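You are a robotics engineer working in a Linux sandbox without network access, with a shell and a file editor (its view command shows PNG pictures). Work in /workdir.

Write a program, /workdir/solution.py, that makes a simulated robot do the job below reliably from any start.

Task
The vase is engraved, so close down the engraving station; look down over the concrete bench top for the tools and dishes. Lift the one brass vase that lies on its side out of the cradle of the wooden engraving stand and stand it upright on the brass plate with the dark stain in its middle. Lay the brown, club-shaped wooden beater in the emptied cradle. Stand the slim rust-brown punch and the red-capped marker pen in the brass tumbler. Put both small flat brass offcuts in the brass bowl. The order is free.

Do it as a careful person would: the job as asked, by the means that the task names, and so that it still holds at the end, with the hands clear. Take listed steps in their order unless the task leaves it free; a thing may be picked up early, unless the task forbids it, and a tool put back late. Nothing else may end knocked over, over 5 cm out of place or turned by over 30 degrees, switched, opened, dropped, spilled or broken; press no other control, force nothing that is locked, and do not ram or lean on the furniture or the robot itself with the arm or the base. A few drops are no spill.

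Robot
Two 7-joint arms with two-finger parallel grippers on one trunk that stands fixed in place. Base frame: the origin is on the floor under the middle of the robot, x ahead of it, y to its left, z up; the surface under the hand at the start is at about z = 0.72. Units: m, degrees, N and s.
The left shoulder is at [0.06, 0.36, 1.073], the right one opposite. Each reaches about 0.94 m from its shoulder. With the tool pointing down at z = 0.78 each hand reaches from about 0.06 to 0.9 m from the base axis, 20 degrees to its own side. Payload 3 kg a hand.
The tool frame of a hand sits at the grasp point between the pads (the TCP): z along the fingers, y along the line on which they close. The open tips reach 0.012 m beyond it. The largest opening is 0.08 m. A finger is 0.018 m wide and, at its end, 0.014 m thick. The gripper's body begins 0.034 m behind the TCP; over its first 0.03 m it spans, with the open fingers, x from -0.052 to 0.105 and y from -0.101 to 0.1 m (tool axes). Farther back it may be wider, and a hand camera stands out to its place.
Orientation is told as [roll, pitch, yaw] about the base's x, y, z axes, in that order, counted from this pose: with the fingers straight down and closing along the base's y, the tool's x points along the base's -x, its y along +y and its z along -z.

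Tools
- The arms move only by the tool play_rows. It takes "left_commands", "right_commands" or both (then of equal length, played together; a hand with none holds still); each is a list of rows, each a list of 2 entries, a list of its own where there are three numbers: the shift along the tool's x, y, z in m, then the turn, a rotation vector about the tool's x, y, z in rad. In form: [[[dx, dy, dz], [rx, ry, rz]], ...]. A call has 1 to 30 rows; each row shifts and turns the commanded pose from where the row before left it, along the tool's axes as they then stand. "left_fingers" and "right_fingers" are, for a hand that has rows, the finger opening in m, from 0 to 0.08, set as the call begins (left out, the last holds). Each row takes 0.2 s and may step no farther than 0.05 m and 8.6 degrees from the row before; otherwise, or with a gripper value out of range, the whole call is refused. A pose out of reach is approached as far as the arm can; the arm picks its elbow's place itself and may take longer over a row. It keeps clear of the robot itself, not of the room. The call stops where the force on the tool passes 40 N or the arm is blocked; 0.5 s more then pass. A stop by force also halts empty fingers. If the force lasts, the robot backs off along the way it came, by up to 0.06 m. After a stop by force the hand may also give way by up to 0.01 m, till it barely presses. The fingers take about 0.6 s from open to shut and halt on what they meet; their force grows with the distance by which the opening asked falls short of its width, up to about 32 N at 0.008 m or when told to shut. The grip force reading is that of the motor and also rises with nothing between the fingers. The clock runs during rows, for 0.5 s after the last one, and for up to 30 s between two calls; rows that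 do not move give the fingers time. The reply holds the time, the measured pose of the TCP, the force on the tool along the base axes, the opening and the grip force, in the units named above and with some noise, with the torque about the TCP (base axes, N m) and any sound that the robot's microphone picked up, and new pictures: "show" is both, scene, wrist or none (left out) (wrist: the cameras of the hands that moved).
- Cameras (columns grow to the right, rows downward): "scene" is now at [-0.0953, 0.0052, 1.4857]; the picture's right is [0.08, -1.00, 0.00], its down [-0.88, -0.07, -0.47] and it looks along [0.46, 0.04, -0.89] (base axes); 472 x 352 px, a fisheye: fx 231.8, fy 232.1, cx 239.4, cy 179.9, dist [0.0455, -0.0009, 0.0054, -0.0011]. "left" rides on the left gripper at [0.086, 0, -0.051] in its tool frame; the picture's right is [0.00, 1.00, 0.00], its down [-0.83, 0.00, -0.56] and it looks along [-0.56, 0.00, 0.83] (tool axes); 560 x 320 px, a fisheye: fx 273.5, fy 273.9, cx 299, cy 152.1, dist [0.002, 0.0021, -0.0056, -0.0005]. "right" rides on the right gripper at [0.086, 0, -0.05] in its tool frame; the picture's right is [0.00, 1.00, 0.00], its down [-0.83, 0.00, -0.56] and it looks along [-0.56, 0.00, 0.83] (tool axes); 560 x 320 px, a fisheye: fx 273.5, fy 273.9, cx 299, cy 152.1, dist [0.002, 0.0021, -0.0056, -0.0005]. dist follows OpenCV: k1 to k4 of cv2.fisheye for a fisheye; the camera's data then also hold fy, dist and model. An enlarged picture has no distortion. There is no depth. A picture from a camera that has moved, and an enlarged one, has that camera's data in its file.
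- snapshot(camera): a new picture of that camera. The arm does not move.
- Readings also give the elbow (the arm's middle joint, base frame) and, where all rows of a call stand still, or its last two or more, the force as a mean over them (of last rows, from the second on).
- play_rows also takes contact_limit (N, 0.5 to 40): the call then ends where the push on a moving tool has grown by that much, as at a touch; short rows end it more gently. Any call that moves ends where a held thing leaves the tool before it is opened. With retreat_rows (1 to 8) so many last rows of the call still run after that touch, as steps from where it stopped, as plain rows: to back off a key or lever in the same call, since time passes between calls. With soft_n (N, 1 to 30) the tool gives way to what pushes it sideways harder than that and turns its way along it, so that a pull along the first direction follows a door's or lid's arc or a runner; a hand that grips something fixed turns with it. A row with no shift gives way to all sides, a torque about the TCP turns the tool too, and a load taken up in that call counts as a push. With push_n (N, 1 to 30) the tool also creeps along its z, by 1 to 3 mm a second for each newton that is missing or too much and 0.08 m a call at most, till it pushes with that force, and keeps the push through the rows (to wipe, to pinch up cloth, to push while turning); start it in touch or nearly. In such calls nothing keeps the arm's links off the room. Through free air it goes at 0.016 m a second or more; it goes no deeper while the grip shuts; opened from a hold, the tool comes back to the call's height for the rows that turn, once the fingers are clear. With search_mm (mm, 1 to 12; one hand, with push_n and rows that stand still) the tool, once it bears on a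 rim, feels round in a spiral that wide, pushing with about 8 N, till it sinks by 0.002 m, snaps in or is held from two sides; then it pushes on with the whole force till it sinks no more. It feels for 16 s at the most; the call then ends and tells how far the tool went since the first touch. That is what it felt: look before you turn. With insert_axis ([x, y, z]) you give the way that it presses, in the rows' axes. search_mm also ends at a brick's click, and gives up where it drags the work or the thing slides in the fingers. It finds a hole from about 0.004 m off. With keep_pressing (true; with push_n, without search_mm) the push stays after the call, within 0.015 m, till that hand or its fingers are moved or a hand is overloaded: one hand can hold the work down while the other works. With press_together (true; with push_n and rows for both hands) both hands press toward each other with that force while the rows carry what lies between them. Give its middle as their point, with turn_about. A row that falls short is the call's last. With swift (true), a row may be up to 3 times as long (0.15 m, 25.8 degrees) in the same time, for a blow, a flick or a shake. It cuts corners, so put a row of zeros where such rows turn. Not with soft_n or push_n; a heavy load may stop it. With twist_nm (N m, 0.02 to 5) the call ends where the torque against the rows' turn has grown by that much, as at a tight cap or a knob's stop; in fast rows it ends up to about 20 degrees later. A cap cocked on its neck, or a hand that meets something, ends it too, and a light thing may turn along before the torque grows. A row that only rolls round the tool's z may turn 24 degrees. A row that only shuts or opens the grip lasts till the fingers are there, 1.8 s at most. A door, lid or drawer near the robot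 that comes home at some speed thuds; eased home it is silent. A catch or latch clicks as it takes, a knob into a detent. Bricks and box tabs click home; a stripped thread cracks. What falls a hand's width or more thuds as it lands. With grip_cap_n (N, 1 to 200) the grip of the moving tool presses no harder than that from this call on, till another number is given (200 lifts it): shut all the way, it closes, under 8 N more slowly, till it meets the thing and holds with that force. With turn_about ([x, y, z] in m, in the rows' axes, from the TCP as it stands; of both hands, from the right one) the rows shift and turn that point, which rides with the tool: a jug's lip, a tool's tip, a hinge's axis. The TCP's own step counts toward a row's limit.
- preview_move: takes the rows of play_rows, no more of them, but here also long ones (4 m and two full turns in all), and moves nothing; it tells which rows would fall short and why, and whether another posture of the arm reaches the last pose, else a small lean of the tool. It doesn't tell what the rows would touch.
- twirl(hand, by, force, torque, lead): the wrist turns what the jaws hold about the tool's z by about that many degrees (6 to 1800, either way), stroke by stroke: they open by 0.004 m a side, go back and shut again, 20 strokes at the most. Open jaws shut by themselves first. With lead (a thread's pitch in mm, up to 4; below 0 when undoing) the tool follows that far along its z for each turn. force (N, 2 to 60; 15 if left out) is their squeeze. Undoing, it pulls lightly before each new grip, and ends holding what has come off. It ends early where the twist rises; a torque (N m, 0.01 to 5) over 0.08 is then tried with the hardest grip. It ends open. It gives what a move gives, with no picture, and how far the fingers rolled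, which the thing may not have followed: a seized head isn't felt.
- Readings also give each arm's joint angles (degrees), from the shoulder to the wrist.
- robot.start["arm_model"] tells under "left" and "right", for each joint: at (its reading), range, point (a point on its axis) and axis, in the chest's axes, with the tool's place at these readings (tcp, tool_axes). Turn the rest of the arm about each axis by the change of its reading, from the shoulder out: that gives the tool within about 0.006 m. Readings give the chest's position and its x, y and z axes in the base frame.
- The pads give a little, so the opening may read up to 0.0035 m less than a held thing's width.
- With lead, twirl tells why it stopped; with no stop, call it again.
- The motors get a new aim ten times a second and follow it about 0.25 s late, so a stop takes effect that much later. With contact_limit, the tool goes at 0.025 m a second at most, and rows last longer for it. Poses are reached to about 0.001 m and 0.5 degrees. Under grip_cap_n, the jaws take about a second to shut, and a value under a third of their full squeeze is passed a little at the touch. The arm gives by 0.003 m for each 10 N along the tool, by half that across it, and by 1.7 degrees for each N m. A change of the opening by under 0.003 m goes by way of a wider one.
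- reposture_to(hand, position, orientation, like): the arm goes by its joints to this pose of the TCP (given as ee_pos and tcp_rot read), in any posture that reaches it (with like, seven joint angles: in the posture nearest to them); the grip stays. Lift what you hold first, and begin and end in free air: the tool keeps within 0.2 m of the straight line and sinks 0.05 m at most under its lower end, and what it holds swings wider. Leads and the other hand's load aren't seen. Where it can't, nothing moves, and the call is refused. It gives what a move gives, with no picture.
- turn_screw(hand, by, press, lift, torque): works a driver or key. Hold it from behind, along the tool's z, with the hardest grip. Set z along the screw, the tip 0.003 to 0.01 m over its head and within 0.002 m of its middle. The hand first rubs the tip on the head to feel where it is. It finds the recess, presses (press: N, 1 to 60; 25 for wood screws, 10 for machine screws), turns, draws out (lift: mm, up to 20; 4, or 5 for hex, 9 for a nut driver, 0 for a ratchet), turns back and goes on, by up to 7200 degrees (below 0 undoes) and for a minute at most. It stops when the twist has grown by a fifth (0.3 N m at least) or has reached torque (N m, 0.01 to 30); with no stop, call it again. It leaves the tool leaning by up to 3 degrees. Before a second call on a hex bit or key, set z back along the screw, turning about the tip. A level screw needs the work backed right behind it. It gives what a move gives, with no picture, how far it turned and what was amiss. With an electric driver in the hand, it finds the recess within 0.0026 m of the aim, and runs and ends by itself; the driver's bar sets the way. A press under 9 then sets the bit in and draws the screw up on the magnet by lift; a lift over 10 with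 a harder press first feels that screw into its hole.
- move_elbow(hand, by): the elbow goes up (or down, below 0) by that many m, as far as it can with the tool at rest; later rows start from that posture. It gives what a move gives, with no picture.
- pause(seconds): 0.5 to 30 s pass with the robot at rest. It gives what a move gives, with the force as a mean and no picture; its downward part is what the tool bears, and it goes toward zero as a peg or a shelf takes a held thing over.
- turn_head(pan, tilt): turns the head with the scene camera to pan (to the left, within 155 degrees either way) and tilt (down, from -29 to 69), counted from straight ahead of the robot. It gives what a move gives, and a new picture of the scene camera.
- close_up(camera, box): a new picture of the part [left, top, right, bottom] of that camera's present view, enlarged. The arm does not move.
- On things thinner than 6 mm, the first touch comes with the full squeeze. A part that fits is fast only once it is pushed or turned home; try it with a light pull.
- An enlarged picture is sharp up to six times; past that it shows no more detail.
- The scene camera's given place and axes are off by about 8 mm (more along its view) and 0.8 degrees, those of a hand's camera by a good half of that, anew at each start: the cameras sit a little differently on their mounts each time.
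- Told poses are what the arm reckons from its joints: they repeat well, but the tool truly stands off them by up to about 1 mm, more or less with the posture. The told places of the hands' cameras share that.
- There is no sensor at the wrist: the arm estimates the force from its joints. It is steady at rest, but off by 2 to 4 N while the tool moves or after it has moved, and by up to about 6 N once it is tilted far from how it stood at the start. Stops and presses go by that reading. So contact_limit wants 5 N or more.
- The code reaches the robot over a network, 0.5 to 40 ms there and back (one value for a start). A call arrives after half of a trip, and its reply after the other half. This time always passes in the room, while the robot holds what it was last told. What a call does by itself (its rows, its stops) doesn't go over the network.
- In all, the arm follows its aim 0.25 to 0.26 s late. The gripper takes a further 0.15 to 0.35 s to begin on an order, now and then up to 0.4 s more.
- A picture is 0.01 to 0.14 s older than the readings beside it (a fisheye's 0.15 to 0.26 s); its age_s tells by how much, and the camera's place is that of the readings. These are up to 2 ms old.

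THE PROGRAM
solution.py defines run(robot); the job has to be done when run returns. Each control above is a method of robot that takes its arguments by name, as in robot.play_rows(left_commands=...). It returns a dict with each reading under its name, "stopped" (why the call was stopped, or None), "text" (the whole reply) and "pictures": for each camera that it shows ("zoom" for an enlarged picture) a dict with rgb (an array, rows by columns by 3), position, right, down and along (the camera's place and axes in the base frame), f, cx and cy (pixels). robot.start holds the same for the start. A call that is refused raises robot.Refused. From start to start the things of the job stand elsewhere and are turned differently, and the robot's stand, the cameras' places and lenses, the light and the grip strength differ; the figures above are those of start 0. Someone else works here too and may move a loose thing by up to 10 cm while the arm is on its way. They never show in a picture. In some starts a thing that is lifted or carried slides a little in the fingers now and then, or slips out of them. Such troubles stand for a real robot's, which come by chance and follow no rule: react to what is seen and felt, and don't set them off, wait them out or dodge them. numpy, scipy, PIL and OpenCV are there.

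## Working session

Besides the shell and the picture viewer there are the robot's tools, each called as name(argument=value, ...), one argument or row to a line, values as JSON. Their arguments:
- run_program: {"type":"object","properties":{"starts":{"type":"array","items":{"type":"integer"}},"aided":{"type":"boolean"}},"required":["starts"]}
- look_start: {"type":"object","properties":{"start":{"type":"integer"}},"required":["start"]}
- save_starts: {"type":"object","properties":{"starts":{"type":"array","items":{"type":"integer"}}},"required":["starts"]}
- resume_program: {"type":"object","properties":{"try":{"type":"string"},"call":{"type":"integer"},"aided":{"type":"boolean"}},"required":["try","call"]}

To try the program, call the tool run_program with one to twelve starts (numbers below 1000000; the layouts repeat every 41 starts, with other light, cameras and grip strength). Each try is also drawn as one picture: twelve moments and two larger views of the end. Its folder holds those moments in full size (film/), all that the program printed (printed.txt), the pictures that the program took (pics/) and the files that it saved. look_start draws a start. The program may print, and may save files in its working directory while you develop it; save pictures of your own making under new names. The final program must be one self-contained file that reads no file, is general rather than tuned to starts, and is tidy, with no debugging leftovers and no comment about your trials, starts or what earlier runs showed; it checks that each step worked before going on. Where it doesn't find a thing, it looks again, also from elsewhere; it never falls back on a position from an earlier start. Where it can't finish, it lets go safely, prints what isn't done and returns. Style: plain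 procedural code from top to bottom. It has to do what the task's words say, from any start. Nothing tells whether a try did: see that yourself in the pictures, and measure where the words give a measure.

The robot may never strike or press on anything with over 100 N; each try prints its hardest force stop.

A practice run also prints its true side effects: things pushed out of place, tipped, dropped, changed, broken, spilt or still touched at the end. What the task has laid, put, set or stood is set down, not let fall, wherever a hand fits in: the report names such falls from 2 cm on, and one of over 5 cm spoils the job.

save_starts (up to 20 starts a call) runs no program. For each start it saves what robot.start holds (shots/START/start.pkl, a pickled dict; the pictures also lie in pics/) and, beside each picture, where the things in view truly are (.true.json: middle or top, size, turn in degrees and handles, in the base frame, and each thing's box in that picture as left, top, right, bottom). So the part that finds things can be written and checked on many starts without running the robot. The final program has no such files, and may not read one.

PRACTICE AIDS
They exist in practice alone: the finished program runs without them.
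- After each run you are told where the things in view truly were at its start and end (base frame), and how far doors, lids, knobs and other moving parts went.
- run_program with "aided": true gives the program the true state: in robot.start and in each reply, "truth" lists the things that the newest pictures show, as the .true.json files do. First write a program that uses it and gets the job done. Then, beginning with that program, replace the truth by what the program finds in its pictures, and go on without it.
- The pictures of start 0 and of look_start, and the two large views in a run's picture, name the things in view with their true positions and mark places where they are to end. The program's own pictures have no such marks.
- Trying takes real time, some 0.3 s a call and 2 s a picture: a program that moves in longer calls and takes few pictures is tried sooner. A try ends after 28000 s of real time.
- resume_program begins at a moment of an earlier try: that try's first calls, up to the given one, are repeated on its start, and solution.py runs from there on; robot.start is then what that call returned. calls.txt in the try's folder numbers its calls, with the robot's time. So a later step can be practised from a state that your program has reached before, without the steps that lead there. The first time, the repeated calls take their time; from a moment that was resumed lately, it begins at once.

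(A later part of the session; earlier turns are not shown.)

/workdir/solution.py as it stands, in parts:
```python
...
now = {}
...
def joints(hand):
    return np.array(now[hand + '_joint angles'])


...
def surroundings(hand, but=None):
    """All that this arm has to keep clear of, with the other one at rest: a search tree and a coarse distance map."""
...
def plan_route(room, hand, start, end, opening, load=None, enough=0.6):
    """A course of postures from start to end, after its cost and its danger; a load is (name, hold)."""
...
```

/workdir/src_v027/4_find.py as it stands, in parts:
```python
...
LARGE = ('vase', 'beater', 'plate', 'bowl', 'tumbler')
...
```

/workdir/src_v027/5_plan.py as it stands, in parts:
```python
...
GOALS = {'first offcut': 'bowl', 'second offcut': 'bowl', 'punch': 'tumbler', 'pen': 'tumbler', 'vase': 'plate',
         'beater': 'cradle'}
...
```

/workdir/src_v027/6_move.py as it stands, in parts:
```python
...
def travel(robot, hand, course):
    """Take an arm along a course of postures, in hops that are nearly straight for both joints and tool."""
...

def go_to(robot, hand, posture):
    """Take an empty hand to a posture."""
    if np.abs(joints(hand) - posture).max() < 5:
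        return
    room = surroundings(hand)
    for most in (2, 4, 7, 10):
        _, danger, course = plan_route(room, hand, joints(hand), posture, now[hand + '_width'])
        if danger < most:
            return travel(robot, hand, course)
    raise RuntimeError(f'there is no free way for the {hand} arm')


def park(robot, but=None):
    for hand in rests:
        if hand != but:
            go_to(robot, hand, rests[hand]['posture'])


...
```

```bash
cd /workdir && cat src/7_look.py src/8_job.py
```

```text
# ------------------------------------------------------------------- looking

# Poses of the left hand, mirrored for the right one: to look over the bench from above and from the side,
# and to rest and watch the other hand, with the fingers out of the line of sight.
VIEWPOINTS = [[0.45, 0.3, 1.22, 0, 34], [0.5, 0.2, 1.3, -15, 5], [0.55, 0.48, 1.25, -30, 25]]
SIDE_VIEWPOINT = [0.33, 0.62, 1.25, -72, -3]
REST = [0.33, 0.62, 1.25, -72, -22]
AREA = (0.34, 0.62)   # half the sides of the work area
# The least score that counts as having found a thing; they are looked for in this order.
SURE = {'vase': 0.33, 'plate': 0.45, 'bowl': 0.6, 'tumbler': 0.55, 'beater': 0.48, 'pen': 0.52,
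        'first offcut': 0.45, 'second offcut': 0.45, 'punch': 0.62}


def work_area(height):
    """A point over the middle of the work area: the bench before the stand, short of the tool rack and the vases."""
    return things['cradle'][0] * [1, 1, 0] + [-0.29, -0.18, BENCH + height]


def note_lens(camera, picture):
    """Keep a camera's data; for a hand's camera, in the frame of its tool."""
    p, R = pose(camera) if camera in SIDE else (np.zeros(3), np.eye(3))
    lenses[camera] = dict(picture, camera=camera, position=(picture['position'] - p) @ R,
                          **{axis: picture[axis] @ R for axis in ('right', 'down', 'along')})


def zoom(robot, camera, box):
    return make_view(call(robot.close_up, camera=camera, box=[int(edge) for edge in box])['pictures']['zoom'], camera)


def look(robot, point, radius, cameras=CAMERAS):
    """Views of what is around a point, from each camera that faces it."""
    call(robot.pause, seconds=0.5)
    views = []
    for camera in cameras:
        lens = lenses[camera]
        p, R = pose(camera) if camera in SIDE else (np.zeros(3), np.eye(3))
        sight = dict(lens, position=p + R @ lens['position'],
                     **{axis: R @ lens[axis] for axis in ('right', 'down', 'along')})
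        size = np.array(lens['rgb'].shape[1::-1])
        middle, half = project(sight, point), lens['f'] * radius / np.linalg.norm(point - sight['position'])
        if (middle < -half / 2).any() or (middle > size + half / 2).any():
            continue
        if half > 130:
            views.append(make_view(call(robot.snapshot, camera=camera)['pictures'][camera], camera))
        else:
            middle = np.clip(middle, half, size - half)
            views.append(zoom(robot, camera, [*(middle - half), *(middle + half)]))
    return views


def locate(name, views, origin, half, more_views=()):
    """Look for a thing on a level plane and note where it is; what is in it goes along. Tell whether it was found.

    A faint or partial fit will do where the best one of all lies just where the thing was last seen."""
    score, place, angle, shown = search(name, views, origin, half, more_views)[0]
    stayed = name in things and name not in done and np.linalg.norm(place - things[name][0]) < 0.01
    if shown < 0.7 or score < SURE[name] + 0.06 * (name in done) - 0.15 * stayed:
        return stayed and score > 0.15
    for other in done:
        if GOALS[other] == name:
            things[other] = things[other][0] + place - things[name][0], things[other][1]
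    things[name] = place, turned('z', angle)
    return True


def relocate(name, views, rough, shift, turn, least, lowest=0):
    """Look for a round thing close to a rough pose; note its pose if it scores enough. Tell whether it was found."""
    centre, axes = rough
    if name == 'vase' and not is_cradled():
        views = masked(views, BENCH, name)

    def pose_of(changes):
        return centre + changes[:, :3], axes @ turned('yz', changes[:, 3:])

    change, score = fit_pose(name, views, pose_of, [shift] * 3 + [turn] * 2, 0.05, lowest)
    if score > least:
        things[name] = tuple(part[0] for part in pose_of(change[None]))
    return score > least


def locate_in_cradle(views):
    """Look for the vase at the cradle's height, lying with its foot away from the robot. The cradle is under it."""
    fits = []
    for y in np.arange(-0.3, 0.6, 0.2):
        (x, dy, angle), score = fit_pose('vase', views, lambda changes: (
            [0.82, y, CRADLED] + changes * [1, 1, 0], turned('z', changes[:, 2:])), (0.14, 0.13, 40), 0)
        fits.append((score, [0.82 + x, y + dy, CRADLED], angle))
    score, place, angle = max(fits)
    if score > SURE['vase']:
        things['vase'] = np.array(place), turned('z', angle)
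        things.setdefault('cradle', things['vase'])
    return score > SURE['vase']


def locate_fallen(views, more_views):
    """Look for the vase on the bench or the plate, lying or standing."""
    middle = work_area(0.045)
    views, more_views = (masked(some, BENCH, 'vase') for some in (views, more_views))
    _, place, angle, _ = search('vase', views, middle, AREA, more_views)[0]
    lying = ((0.02, 0.02, 0.02, 10, 10), lambda changes: (
        place + changes[:, :3], turned('z', angle) @ turned('yz', changes[:, 3:])))
    standing = (AREA, lambda changes: (
        middle + np.insert(changes, 2, 0.108, 1), np.tile(turned('y', 90), (len(changes), 1, 1))))
    fits = []
    for spread, pose_of in (lying, standing):
        change, score = fit_pose('vase', views + more_views, pose_of, spread, 0)
        fits.append((score, *(part[0] for part in pose_of(change[None]))))
    score, *found = max(fits, key=lambda fit: fit[0])
    if score > SURE['vase']:
        things['vase'] = tuple(found)
    return score > SURE['vase']


def locate_anywhere(name, views, more_views):
    """Look for a thing all over the work area; if it has gone missing, also on the plate and propped on anything."""
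    middle = work_area(SHAPES[name][1])
    if locate(name, views, middle, AREA, more_views):
        return True
    if name not in GOALS or name in done or 'plate' not in things:
        return False
    half = 0.04 + rings_of(name)[..., 0].max()
    if locate(name, views, np.array([*things['plate'][0][:2], middle[2] + 0.005]), (half, half), more_views):
        return True
    return GOALS[name] != 'bowl' and any(
        relocate(name, views + more_views, (place, turned('z', angle)), 0.03, 25, SURE[name])
        for _, place, angle, _ in search(name, views, middle, AREA, more_views))


def locate_again(name, views):
    """Look for a thing around where it was last seen."""
    centre, axes = things[name]
    propped = name == 'vase' or abs(axes[2, 0]) > 0.001
    if propped and relocate(name, views, things[name], 0.02, 10, SURE[name]):
        return True
    return locate(name, views, centre, (0.125, 0.125))


def in_place(name, views):
    """Tell whether a thing is seen at its goal, about as it was left there."""
    goal = GOALS[name]
    if goal == 'bowl':
        return refine(name, views, things[name][0], heading(things[name][1]))[0] > 0.11
    if not relocate(name, views, things[name], 0.025, 18, 0.3, BENCH + 0.075 * (goal == 'tumbler')):
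        return False
    centre, axes = things[name]
    off, upright = np.linalg.norm((centre - things[goal][0])[:2]), abs(axes[2, 0])
    if goal == 'cradle':
        return off < 0.07 and upright < 0.4
    return off < 0.04 and upright > (0.98 if goal == 'plate' else 0.8)


def confirmed(name, views):
    """Check a thing that was put in its place. Tell whether it is so surely there that it need not be searched for."""
    doubted = name in unsure
    if not in_place(name, views):
        unsure.add(name)
        return False
    unsure.discard(name)
    return name in LARGE or (GOALS[name] == 'tumbler' and not doubted)


def survey(robot, viewpoint):
    """Look over the bench with both hands and the head, and find all things; the hands end at rest."""
    cradle_area = np.array([0.82, 0.12, CRADLED]), 0.33
    raised_views = look(robot, *cradle_area, SIDE)
    move_both(robot, viewpoint)
    views = [zoom(robot, hand, [149, 2, 449, 302]) for hand in SIDE]
    move_both(robot, SIDE_VIEWPOINT)
    side_views = [zoom(robot, hand, [189, 22, 409, 242]) for hand in SIDE]
    move_both(robot, REST)
    rests.update({hand: dict(posture=joints(hand), balls=body_balls(hand)) for hand in SIDE})
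    note_lens('scene', call(robot.turn_head, pan=0, tilt=48)['pictures']['scene'])
    views.append(zoom(robot, 'scene', [139, 70, 339, 270]))
    raised_views += look(robot, *cradle_area, ['scene'])
    calibrate(views + side_views)
    learn_concrete(views + side_views)
    cradled = 'vase' not in done and locate_in_cradle(raised_views)
    if 'cradle' not in things:
        return
    for name in sorted(SURE, key=done.__contains__):
        goal_views = raised_views * (name in LARGE) + (views + side_views) * (name != 'beater')
        if name in done and confirmed(name, goal_views):
            continue
        if name == 'vase':
            found = cradled or locate_fallen(views, side_views)
        else:
            found = locate_anywhere(name, views, side_views)
        if found and name in done:
            done.remove(name)
            unsure.discard(name)


def look_around(robot, hand, point, but=None):
    """Find the loose things near a hand anew, and again if one has moved. Give the views and what was found."""
    for _ in range(3):
        views = look(robot, point, 0.2)
        if len(ties) < 70:
            calibrate([view for view in views if view['camera'] == hand])
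        near = {name: things[name][0] for name in SURE if name in things and name not in done + [but]
                and np.linalg.norm(things[name][0] - point) < 0.28}
        found = [name for name in near if locate_again(name, views)]
        if not any(has_moved(name, near[name]) for name in found):
            break
    return views, found


def has_moved(name, centre):
    return np.linalg.norm(things[name][0] - centre) > 0.02


def has_gone(robot, dish):
    """Look at a dish once more and tell whether it is now seen somewhere else."""
    centre = things[dish][0]
    locate_again(dish, look(robot, centre, 0.2))
    return has_moved(dish, centre)


def slid(hold, changes):
    """Holds after the thing has slid along and across its axis and then turned about the TCP."""
    along, across, turn = changes.T
    centre = (hold[0] + 1j * hold[1] + (along + 1j * across) * 1j * np.exp(-1j * np.radians(hold[2])))
    centre = centre * np.exp(-1j * np.radians(turn))
    return np.c_[centre.real, centre.imag, hold[2] + turn]


def measure_hold(name, hand, hold, views):
    """How a round thing sits in the fingers now."""
    change, score = fit_pose(name, views, lambda changes: held(slid(hold, changes), *pose(hand)),
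                             (0.04, 0.016, 40), 0.25)
    return slid(hold, change[None])[0] if score > 0.3 else hold


# ------------------------------------------------------------------- the job

def gripped(name, hand):
    width = SIZES[name][1]
    return 0.5 * width < now[hand + '_width'] < width + 0.012 and now[hand + '_grip_force'] > 5


def check_grip(name, hand):
    if not gripped(name, hand):
        raise RuntimeError(f'the {name} is not in the fingers')


def take(robot, plan):
    """Look at a thing from close by, grip it and lift it. Give its hold, or None if the plan no longer fits."""
    name, hand, opening = plan['name'], plan['hand'], SIZES[plan['name']][0]
    (path,), _ = grip_paths(name, plan['grip'][None])
    cost = hand_cost(surroundings(hand, but=name), *frames(path), opening).max()
    set_fingers(robot, hand, opening, rows=1)
    go_to(robot, hand, plan['posture'])
    if name not in look_around(robot, hand, things[name][0])[1]:
        raise RuntimeError(f'the {name} is not where it was')
    (path,), (hold,) = grip_paths(name, plan['grip'][None])
    outside, target = frames(path[0]), frames(path[-1])
    way, turn = apart(hand, outside)
    if way > 0.02 or turn > 12 or hand_cost(surroundings(hand, but=name), *frames(path), opening).max() > 2 * cost + 2:
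        return None
    reach(robot, hand, outside)
    try:
        if not glide(robot, hand, (target[0] + 0.008 * unit(outside[0] - target[0]), target[1]), contact_limit=8):
            glide(robot, hand, target, step=0.0016, contact_limit=8)
        if apart(hand, target)[0] > 0.006:
            bumps.append(target[0])
            raise RuntimeError(f'the hand did not get to the {name}')
        set_fingers(robot, hand, 0, rows=6)
        for lifted, step in ((over(target, 0.015), 0.005), (outside, 0.015)):
            check_grip(name, hand)
            reach(robot, hand, lifted, step=step)
        check_grip(name, hand)
    except RuntimeError:
        if gripped(name, hand):
            glide(robot, hand, target, contact_limit=8)
        set_fingers(robot, hand, opening)
        glide(robot, hand, outside, contact_limit=10)
        raise
    return hold


def let_go(robot, name, hand):
    """Open the fingers just enough, and draw back along them."""
    width = SIZES[name][1]
    set_fingers(robot, hand, width + (0.024 if width > 0.03 else 0.011))
    reach(robot, hand, behind(pose(hand), 0.07), step=0.01)


def set_down(robot, name, hand, hold, spot):
    """Carry a thing over a spot or else its goal, look at both, and lower it till it touches. Tell whether it rests.

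    The hold is kept up to date in place."""
    _, width, _, drop = SIZES[name]
    dish = None if spot or GOALS[name] == 'cradle' else GOALS[name]
    room = surroundings(hand, but=name)
    cost, _, draws, course = plan_goal(room, hand, name, spot, np.zeros(1), joints(hand)[None], hold[None], True)
    if cost > NO_WAY:
        return False
    travel(robot, hand, course)
    check_grip(name, hand)
    things[name] = held(hold, *pose(hand))
    views, found = look_around(robot, hand, (things[name][0] + (spot or things[GOALS[name]])[0]) / 2, but=name)
    if dish and dish not in found:
        aim = things[dish][0]
        travel(robot, hand, course[::-1])
        things[name] = held(hold, *pose(hand))
        if dish not in look_around(robot, hand, aim, but=name)[1] or has_moved(dish, aim):
            return False
        travel(robot, hand, course)
        views = look(robot, pose(hand)[0], 0.2)
    if GOALS[name] != 'bowl':
        hold[:] = measure_hold(name, hand, hold, views)
    target = frames(goal_poses(name, spot, hold[None], draws[None])[0])
    way, turn = apart(hand, over(target, drop))
    if way > 0.03 or turn > 15 or hand_cost(surroundings(hand, but=name), *target, width + 0.014) > NO_WAY:
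        return False
    reach(robot, hand, over(target, drop))
    if not glide(robot, hand, over(target, 0.012), contact_limit=6):
        glide(robot, hand, over(target, 0 if dish == 'bowl' else -0.015), step=0.0012, contact_limit=5)
    things[name] = held(hold, *pose(hand))
    if gripped(name, hand) and pose(hand)[0][2] < target[0][2] + 0.02 and not (dish and has_gone(robot, dish)):
        if (name, dish) == ('punch', 'tumbler'):
            glide(robot, hand, over(pose(hand), 0.003))   # so that the fingertips open clear of the rim
        return True
    set_fingers(robot, hand, 0 if gripped(name, hand) else width + 0.014, rows=3)
    reach(robot, hand, over(target, drop))
    return False


def carry_out(robot, plan):
    """Make one move and check it. A thing that cannot be brought to its goal is laid on a free spot."""
    name, hand, spot = plan['name'], plan['hand'], plan['spot']
    park(robot, but=hand)
    hold = take(robot, plan)
    if hold is None:
        return
    for attempt in range(9):
        try:
            if set_down(robot, name, hand, hold, spot):
                break
        except (RuntimeError, robot.Refused) as trouble:
            print(trouble)
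        if not gripped(name, hand):
            del things[name]
            raise RuntimeError(f'the {name} slipped out of the fingers')
        if attempt >= 3:
            spot = free_spots(name)[attempt - 3]
    else:
        p, R = pose(hand)
        glide(robot, hand, (np.array([p[0], p[1], BENCH]), R), contact_limit=6)
        things[name] = held(hold, *pose(hand))
        let_go(robot, name, hand)
        raise RuntimeError(f'the {name} was lowered where the hand stood')
    things[name] = held(hold, *pose(hand))
    let_go(robot, name, hand)
    if spot:
        things[name] = things[name][0] * [1, 1, 0] + spot[0] * UP, turned('z', heading(things[name][1]))
        if not plan['spot']:
            raise RuntimeError(f'the {name} was laid aside')
        return
    if GOALS[name] == 'bowl':
        things[name][0][2] = BENCH + 0.015 + 0.007 * sum(GOALS[other] == 'bowl' for other in done)
    done.append(name)
    if not in_place(name, look(robot, things[name][0], 0.2)):
        unsure.add(name)
        raise RuntimeError(f'the {name} is not seen in its place')


def work(robot):
    """Move one thing after another; look over the bench at first, after each mishap, and at the end."""
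    tries = dict.fromkeys(GOALS, 0)
    looks, fresh = 0, False
    while True:
        looked_enough = looks >= len(VIEWPOINTS)
        plan = dict(cost=np.inf)
        if 'cradle' in things and (looked_enough or set(SHAPES) <= set(things)):
            emptied = 'vase' in things and not is_cradled()
            plan = choose([name for name, goal in GOALS.items() if name not in done and tries[name] < 8
                           and name in things and goal in things and (goal != 'cradle' or emptied)])
        if plan['cost'] < NO_WAY:
            tries[plan['name']] += 1
            fresh = False
            try:
                carry_out(robot, plan)
                continue
            except (RuntimeError, robot.Refused) as trouble:
                print(trouble)
                looks = 0
        elif fresh and (looked_enough or len(done) == len(GOALS)):
            return
        park(robot)
        survey(robot, VIEWPOINTS[looks % len(VIEWPOINTS) if len(done) < len(GOALS) else 0])
        looks, fresh = looks + 1, True


def run(robot):
    now.update(robot.start)
    read_arms(robot.start)
    for hand in SIDE:
        note_lens(hand, robot.start['pictures'][hand])
    try:
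        work(robot)
    except (RuntimeError, robot.Refused) as trouble:
        print(trouble)
    for name, goal in GOALS.items():
        if name not in done:
            print(f'Not done: the {name} has not been put in its place, the {goal}.')
        elif name in unsure:
            print(f'Not sure: the {name} was let go at the {goal} but is not seen there.')
```

```bash
cd /workdir && python - <<'E'
import re
p='src/8_job.py'
s=open(p).read()
s=s.replace("""    if GOALS[name] != 'bowl':
        hold[:] = measure_hold""","""    if name in LARGE or dish == 'tumbler':
        hold[:] = measure_hold""")
open(p,'w').write(s)
E
ls runs | grep 027; cat runs/027_start256/printed.txt; wc -l runs/027_start256/calls.txt; cut -c1-260 runs/027_start256/calls.txt | sed -n 1,400p | grep -n -i -E "stop|refus" | head -30
```

```text
027_start253
027_start254
027_start255
027_start256
027_start257
027_start258
027_start259
027_start260
027_start261
027_start286
the hand did not get to the punch
the punch was lowered where the hand stood
the left arm left its course
348 runs/027_start256/calls.txt
```

```bash
cd /workdir && cut -c1-230 runs/027_start256/calls.txt | sed -n 95,190p
```

```text
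95 165.4 s close_up
96 165.4 s snapshot
97 173.6 s play_rows
98 178.2 s play_rows
99 179.7 s play_rows
100 183.7 s play_rows
101 186.4 s reposture_to
102 187.8 s reposture_to
103 189.4 s reposture_to
104 190.6 s reposture_to
105 191.6 s pause
106 191.6 s close_up
107 191.6 s close_up
108 196.3 s play_rows
109 196.3 s close_up
110 196.3 s close_up
111 200.0 s play_rows
112 200.1 s close_up
113 200.1 s close_up
114 201.8 s play_rows
115 202.8 s turn_head
116 202.8 s close_up
117 203.8 s pause
118 203.8 s close_up
119 234.6 s play_rows
120 236.2 s reposture_to
121 237.5 s reposture_to
122 239.4 s reposture_to
123 240.9 s reposture_to
124 241.9 s pause
125 241.9 s close_up
126 241.9 s close_up
127 242.0 s snapshot
128 251.7 s play_rows
129 255.9 s play_rows
130 257.4 s play_rows
131 259.5 s play_rows
132 260.6 s play_rows
133 262.3 s play_rows
134 278.6 s reposture_to
135 279.6 s pause
136 279.6 s close_up
137 279.6 s close_up
138 279.7 s snapshot
139 304.9 s reposture_to
140 306.3 s reposture_to
141 307.2 s reposture_to
142 308.2 s pause
143 308.2 s close_up
144 308.2 s close_up
145 308.3 s snapshot
146 326.0 s play_rows
147 327.9 s play_rows
148 330.0 s play_rows
149 332.8 s reposture_to
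150 335.1 s reposture_to
151 337.1 s reposture_to
152 338.1 s pause
153 338.1 s close_up
154 338.1 s close_up
155 342.1 s play_rows
156 342.1 s close_up
157 342.1 s close_up
158 345.8 s play_rows
159 345.8 s close_up
160 345.9 s close_up
161 347.6 s play_rows
162 348.6 s turn_head
163 348.6 s close_up
164 349.6 s pause
165 349.6 s close_up
166 380.7 s play_rows
167 383.3 s reposture_to
168 385.4 s reposture_to
169 386.7 s reposture_to
170 388.6 s reposture_to
171 389.6 s pause
172 389.6 s close_up
173 389.6 s close_up
174 389.6 s snapshot
175 396.6 s play_rows
176 400.8 s play_rows
177 402.6 s play_rows
178 404.6 s play_rows
179 405.8 s play_rows
180 407.5 s play_rows
181 426.7 s reposture_to
182 428.6 s reposture_to
183 430.0 s reposture_to
184 431.0 s pause
185 431.0 s close_up
186 431.0 s close_up
187 431.1 s snapshot
188 440.3 s play_rows
189 445.1 s play_rows
190 449.3 s play_rows
```

```bash
cd /workdir && awk '{printf "%s:%s:%s ", $1,$2,$4} END{print ""}' runs/027_start256/calls.txt | sed 's/play_rows/R/g; s/reposture_to/P/g; s/close_up/z/g; s/snapshot/S/g; s/pause/w/g; s/turn_head/H/g' | fold -w 200; ls runs/027_start256 runs/027_start256/pics | head -20
```

```text
1:1.0:w 2:1.0:S 3:1.1:S 4:3.4:R 5:3.4:z 6:3.4:z 7:7.1:R 8:7.1:z 9:7.1:z 10:8.8:R 11:9.9:H 12:9.9:z 13:10.9:w 14:10.9:z 15:42.5:R 16:44.3:P 17:46.6:P 18:48.1:P 19:49.7:P 20:50.7:w 21:50.7:z 22:50.7:S 2
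3:50.8:z 24:53.3:R 25:58.2:R 26:59.9:R 27:62.0:R 28:63.3:R 29:65.0:R 30:70.0:P 31:71.0:P 32:72.0:P 33:72.9:P 34:73.9:w 35:73.9:z 36:73.9:S 37:73.9:z 38:76.1:R 39:78.9:R 40:81.6:R 41:82.7:w 42:82.7:z 4
3:82.7:S 44:82.7:z 45:84.7:R 46:86.8:R 47:87.8:w 48:87.8:z 49:87.9:S 50:87.9:z 51:90.9:R 52:95.4:P 53:96.4:w 54:96.4:z 55:96.4:S 56:96.4:z 57:100.4:R 58:104.6:R 59:106.2:R 60:108.5:R 61:109.6:R 62:111
.3:R 63:120.0:P 64:121.6:P 65:123.0:P 66:124.4:P 67:125.4:w 68:125.4:z 69:125.4:S 70:125.4:z 71:127.0:R 72:129.8:R 73:132.5:R 74:133.5:w 75:133.5:z 76:133.5:S 77:133.6:z 78:135.4:R 79:137.5:R 80:138.5
:w 81:138.5:z 82:138.5:S 83:138.6:z 84:148.9:P 85:151.2:P 86:153.5:P 87:155.1:R 88:157.3:P 89:159.0:P 90:161.2:P 91:162.3:P 92:164.4:P 93:165.4:w 94:165.4:z 95:165.4:z 96:165.4:S 97:173.6:R 98:178.2:R
 99:179.7:R 100:183.7:R 101:186.4:P 102:187.8:P 103:189.4:P 104:190.6:P 105:191.6:w 106:191.6:z 107:191.6:z 108:196.3:R 109:196.3:z 110:196.3:z 111:200.0:R 112:200.1:z 113:200.1:z 114:201.8:R 115:202.
8:H 116:202.8:z 117:203.8:w 118:203.8:z 119:234.6:R 120:236.2:P 121:237.5:P 122:239.4:P 123:240.9:P 124:241.9:w 125:241.9:z 126:241.9:z 127:242.0:S 128:251.7:R 129:255.9:R 130:257.4:R 131:259.5:R 132:
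260.6:R 133:262.3:R 134:278.6:P 135:279.6:w 136:279.6:z 137:279.6:z 138:279.7:S 139:304.9:P 140:306.3:P 141:307.2:P 142:308.2:w 143:308.2:z 144:308.2:z 145:308.3:S 146:326.0:R 147:327.9:R 148:330.0:R 
149:332.8:P 150:335.1:P 151:337.1:P 152:338.1:w 153:338.1:z 154:338.1:z 155:342.1:R 156:342.1:z 157:342.1:z 158:345.8:R 159:345.8:z 160:345.9:z 161:347.6:R 162:348.6:H 163:348.6:z 164:349.6:w 165:349.
6:z 166:380.7:R 167:383.3:P 168:385.4:P 169:386.7:P 170:388.6:P 171:389.6:w 172:389.6:z 173:389.6:z 174:389.6:S 175:396.6:R 176:400.8:R 177:402.6:R 178:404.6:R 179:405.8:R 180:407.5:R 181:426.7:P 182:
428.6:P 183:430.0:P 184:431.0:w 185:431.0:z 186:431.0:z 187:431.1:S 188:440.3:R 189:445.1:R 190:449.3:R 191:450.3:w 192:450.3:z 193:450.4:z 194:450.4:S 195:451.3:R 196:453.2:R 197:455.3:R 198:456.3:w 
199:456.3:z 200:456.3:z 201:456.3:S 202:464.8:P 203:466.1:P 204:468.3:P 205:469.3:P 206:471.3:P 207:472.7:P 208:473.8:P 209:475.1:R 210:476.8:P 211:478.4:P 212:479.8:P 213:481.7:P 214:482.7:w 215:482.
7:z 216:482.8:S 217:482.8:z 218:486.8:R 219:491.0:R 220:492.5:R 221:494.8:R 222:495.9:R 223:497.6:R 224:513.6:P 225:515.1:P 226:516.7:P 227:518.2:P 228:519.2:w 229:519.2:z 230:519.2:S 231:519.2:z 232:
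526.0:R 233:531.6:R 234:535.2:R 235:536.2:w 236:536.2:z 237:536.2:S 238:536.2:z 239:538.3:R 240:540.2:R 241:541.2:w 242:541.2:z 243:541.2:S 244:541.2:z 245:549.7:R 246:551.9:P 247:553.6:P 248:555.0:P 
249:556.4:P 250:557.4:w 251:557.5:z 252:557.5:S 253:557.5:z 254:560.7:R 255:564.1:R 256:565.9:R 257:568.0:R 258:569.5:R 259:571.0:R 260:594.4:P 261:596.5:P 262:597.6:P 263:599.2:P 264:601.3:P 265:603.
5:P 266:604.5:w 267:604.5:z 268:604.5:S 269:604.5:z 270:608.4:R 271:610.4:R 272:613.8:R 273:614.8:w 274:614.8:z 275:614.9:S 276:614.9:z 277:616.8:R 278:618.7:R 279:619.7:w 280:619.7:z 281:619.8:S 282:
619.8:z 283:627.2:R 284:629.9:P 285:636.1:P 286:638.9:P 287:641.1:P 288:643.0:P 289:644.0:w 290:644.0:z 291:644.0:z 292:647.9:R 293:647.9:z 294:648.0:z 295:651.7:R 296:651.7:z 297:651.7:z 298:653.5:R 
299:654.5:H 300:654.5:z 301:655.5:w 302:655.5:z 303:686.2:R 304:688.4:P 305:690.2:P 306:691.2:w 307:691.2:z 308:691.2:S 309:691.2:z 310:696.1:R 311:700.3:R 312:701.8:R 313:704.1:R 314:705.4:R 315:707.
3:R 316:729.9:P 317:731.4:P 318:732.6:P 319:734.9:P 320:735.9:w 321:735.9:z 322:736.0:S 323:736.0:z 324:739.7:R 325:741.8:R 326:745.1:R 327:747.0:R 328:748.9:R 329:749.9:w 330:749.9:z 331:749.9:S 332:
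750.0:z 333:755.4:P 334:757.0:P 335:758.0:w 336:758.0:z 337:758.0:z 338:762.0:R 339:762.0:z 340:762.0:z 341:765.8:R 342:765.8:z 343:765.8:z 344:767.5:R 345:768.5:H 346:768.5:z 347:769.5:w 348:769.6:z 
runs/027_start256:
calls.txt
film
film.png
pics
printed.txt
solution.py

runs/027_start256/pics:
000_left.json
000_left.png
000_right.json
000_right.png
000_scene.json
000_scene.png
002_left.json
002_left.png
003_right.json
003_right.png
005_zoom.json
```

```bash
cd /workdir && python - <<'E'
p='src/6_move.py'
s=open(p).read()
old=s[s.index('def go_to('):s.index('def park(')]
new='''def go_to(robot, hand, posture):
    """Take an empty hand to a posture; if the arm strays without touching anything, plan anew from where it is."""
    if np.abs(joints(hand) - posture).max() < 5:
        return
    room = surroundings(hand)
    for most in (2, 4, 7, 10, 10):
        _, danger, course = plan_route(room, hand, joints(hand), posture, now[hand + '_width'])
        try:
            if danger < most:
                return travel(robot, hand, course)
        except RuntimeError:
            if now['stopped']:
                raise
    raise RuntimeError(f'there is no free way for the {hand} arm')


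'''
s=s.replace(old,new)
open(p,'w').write(s)
E
cat src/*.py > solution.py && python -m pyflakes solution.py 2>&1 | head; awk 'length>120' solution.py; python -c "import ast;ast.parse(open('solution.py').read())"; diff dev/final_027.py solution.py; cp solution.py dev/final_028.py; cp -r src src_v028; df -h /workdir | tail -1
```

```text
python3.13: No module named pyflakes
995c995
<     """Take an empty hand to a posture."""
---
>     """Take an empty hand to a posture; if the arm strays without touching anything, plan anew from where it is."""
999c999
<     for most in (2, 4, 7, 10):
---
>     for most in (2, 4, 7, 10, 10):
1001,1002c1001,1006
<         if danger < most:
<             return travel(robot, hand, course)
---
>         try:
>             if danger < most:
>                 return travel(robot, hand, course)
>         except RuntimeError:
>             if now['stopped']:
>                 raise
1329c1333
<     if GOALS[name] != 'bowl':
---
>     if name in LARGE or dish == 'tumbler':
/dev/vda        252G  8.6G   73G  11% /
```

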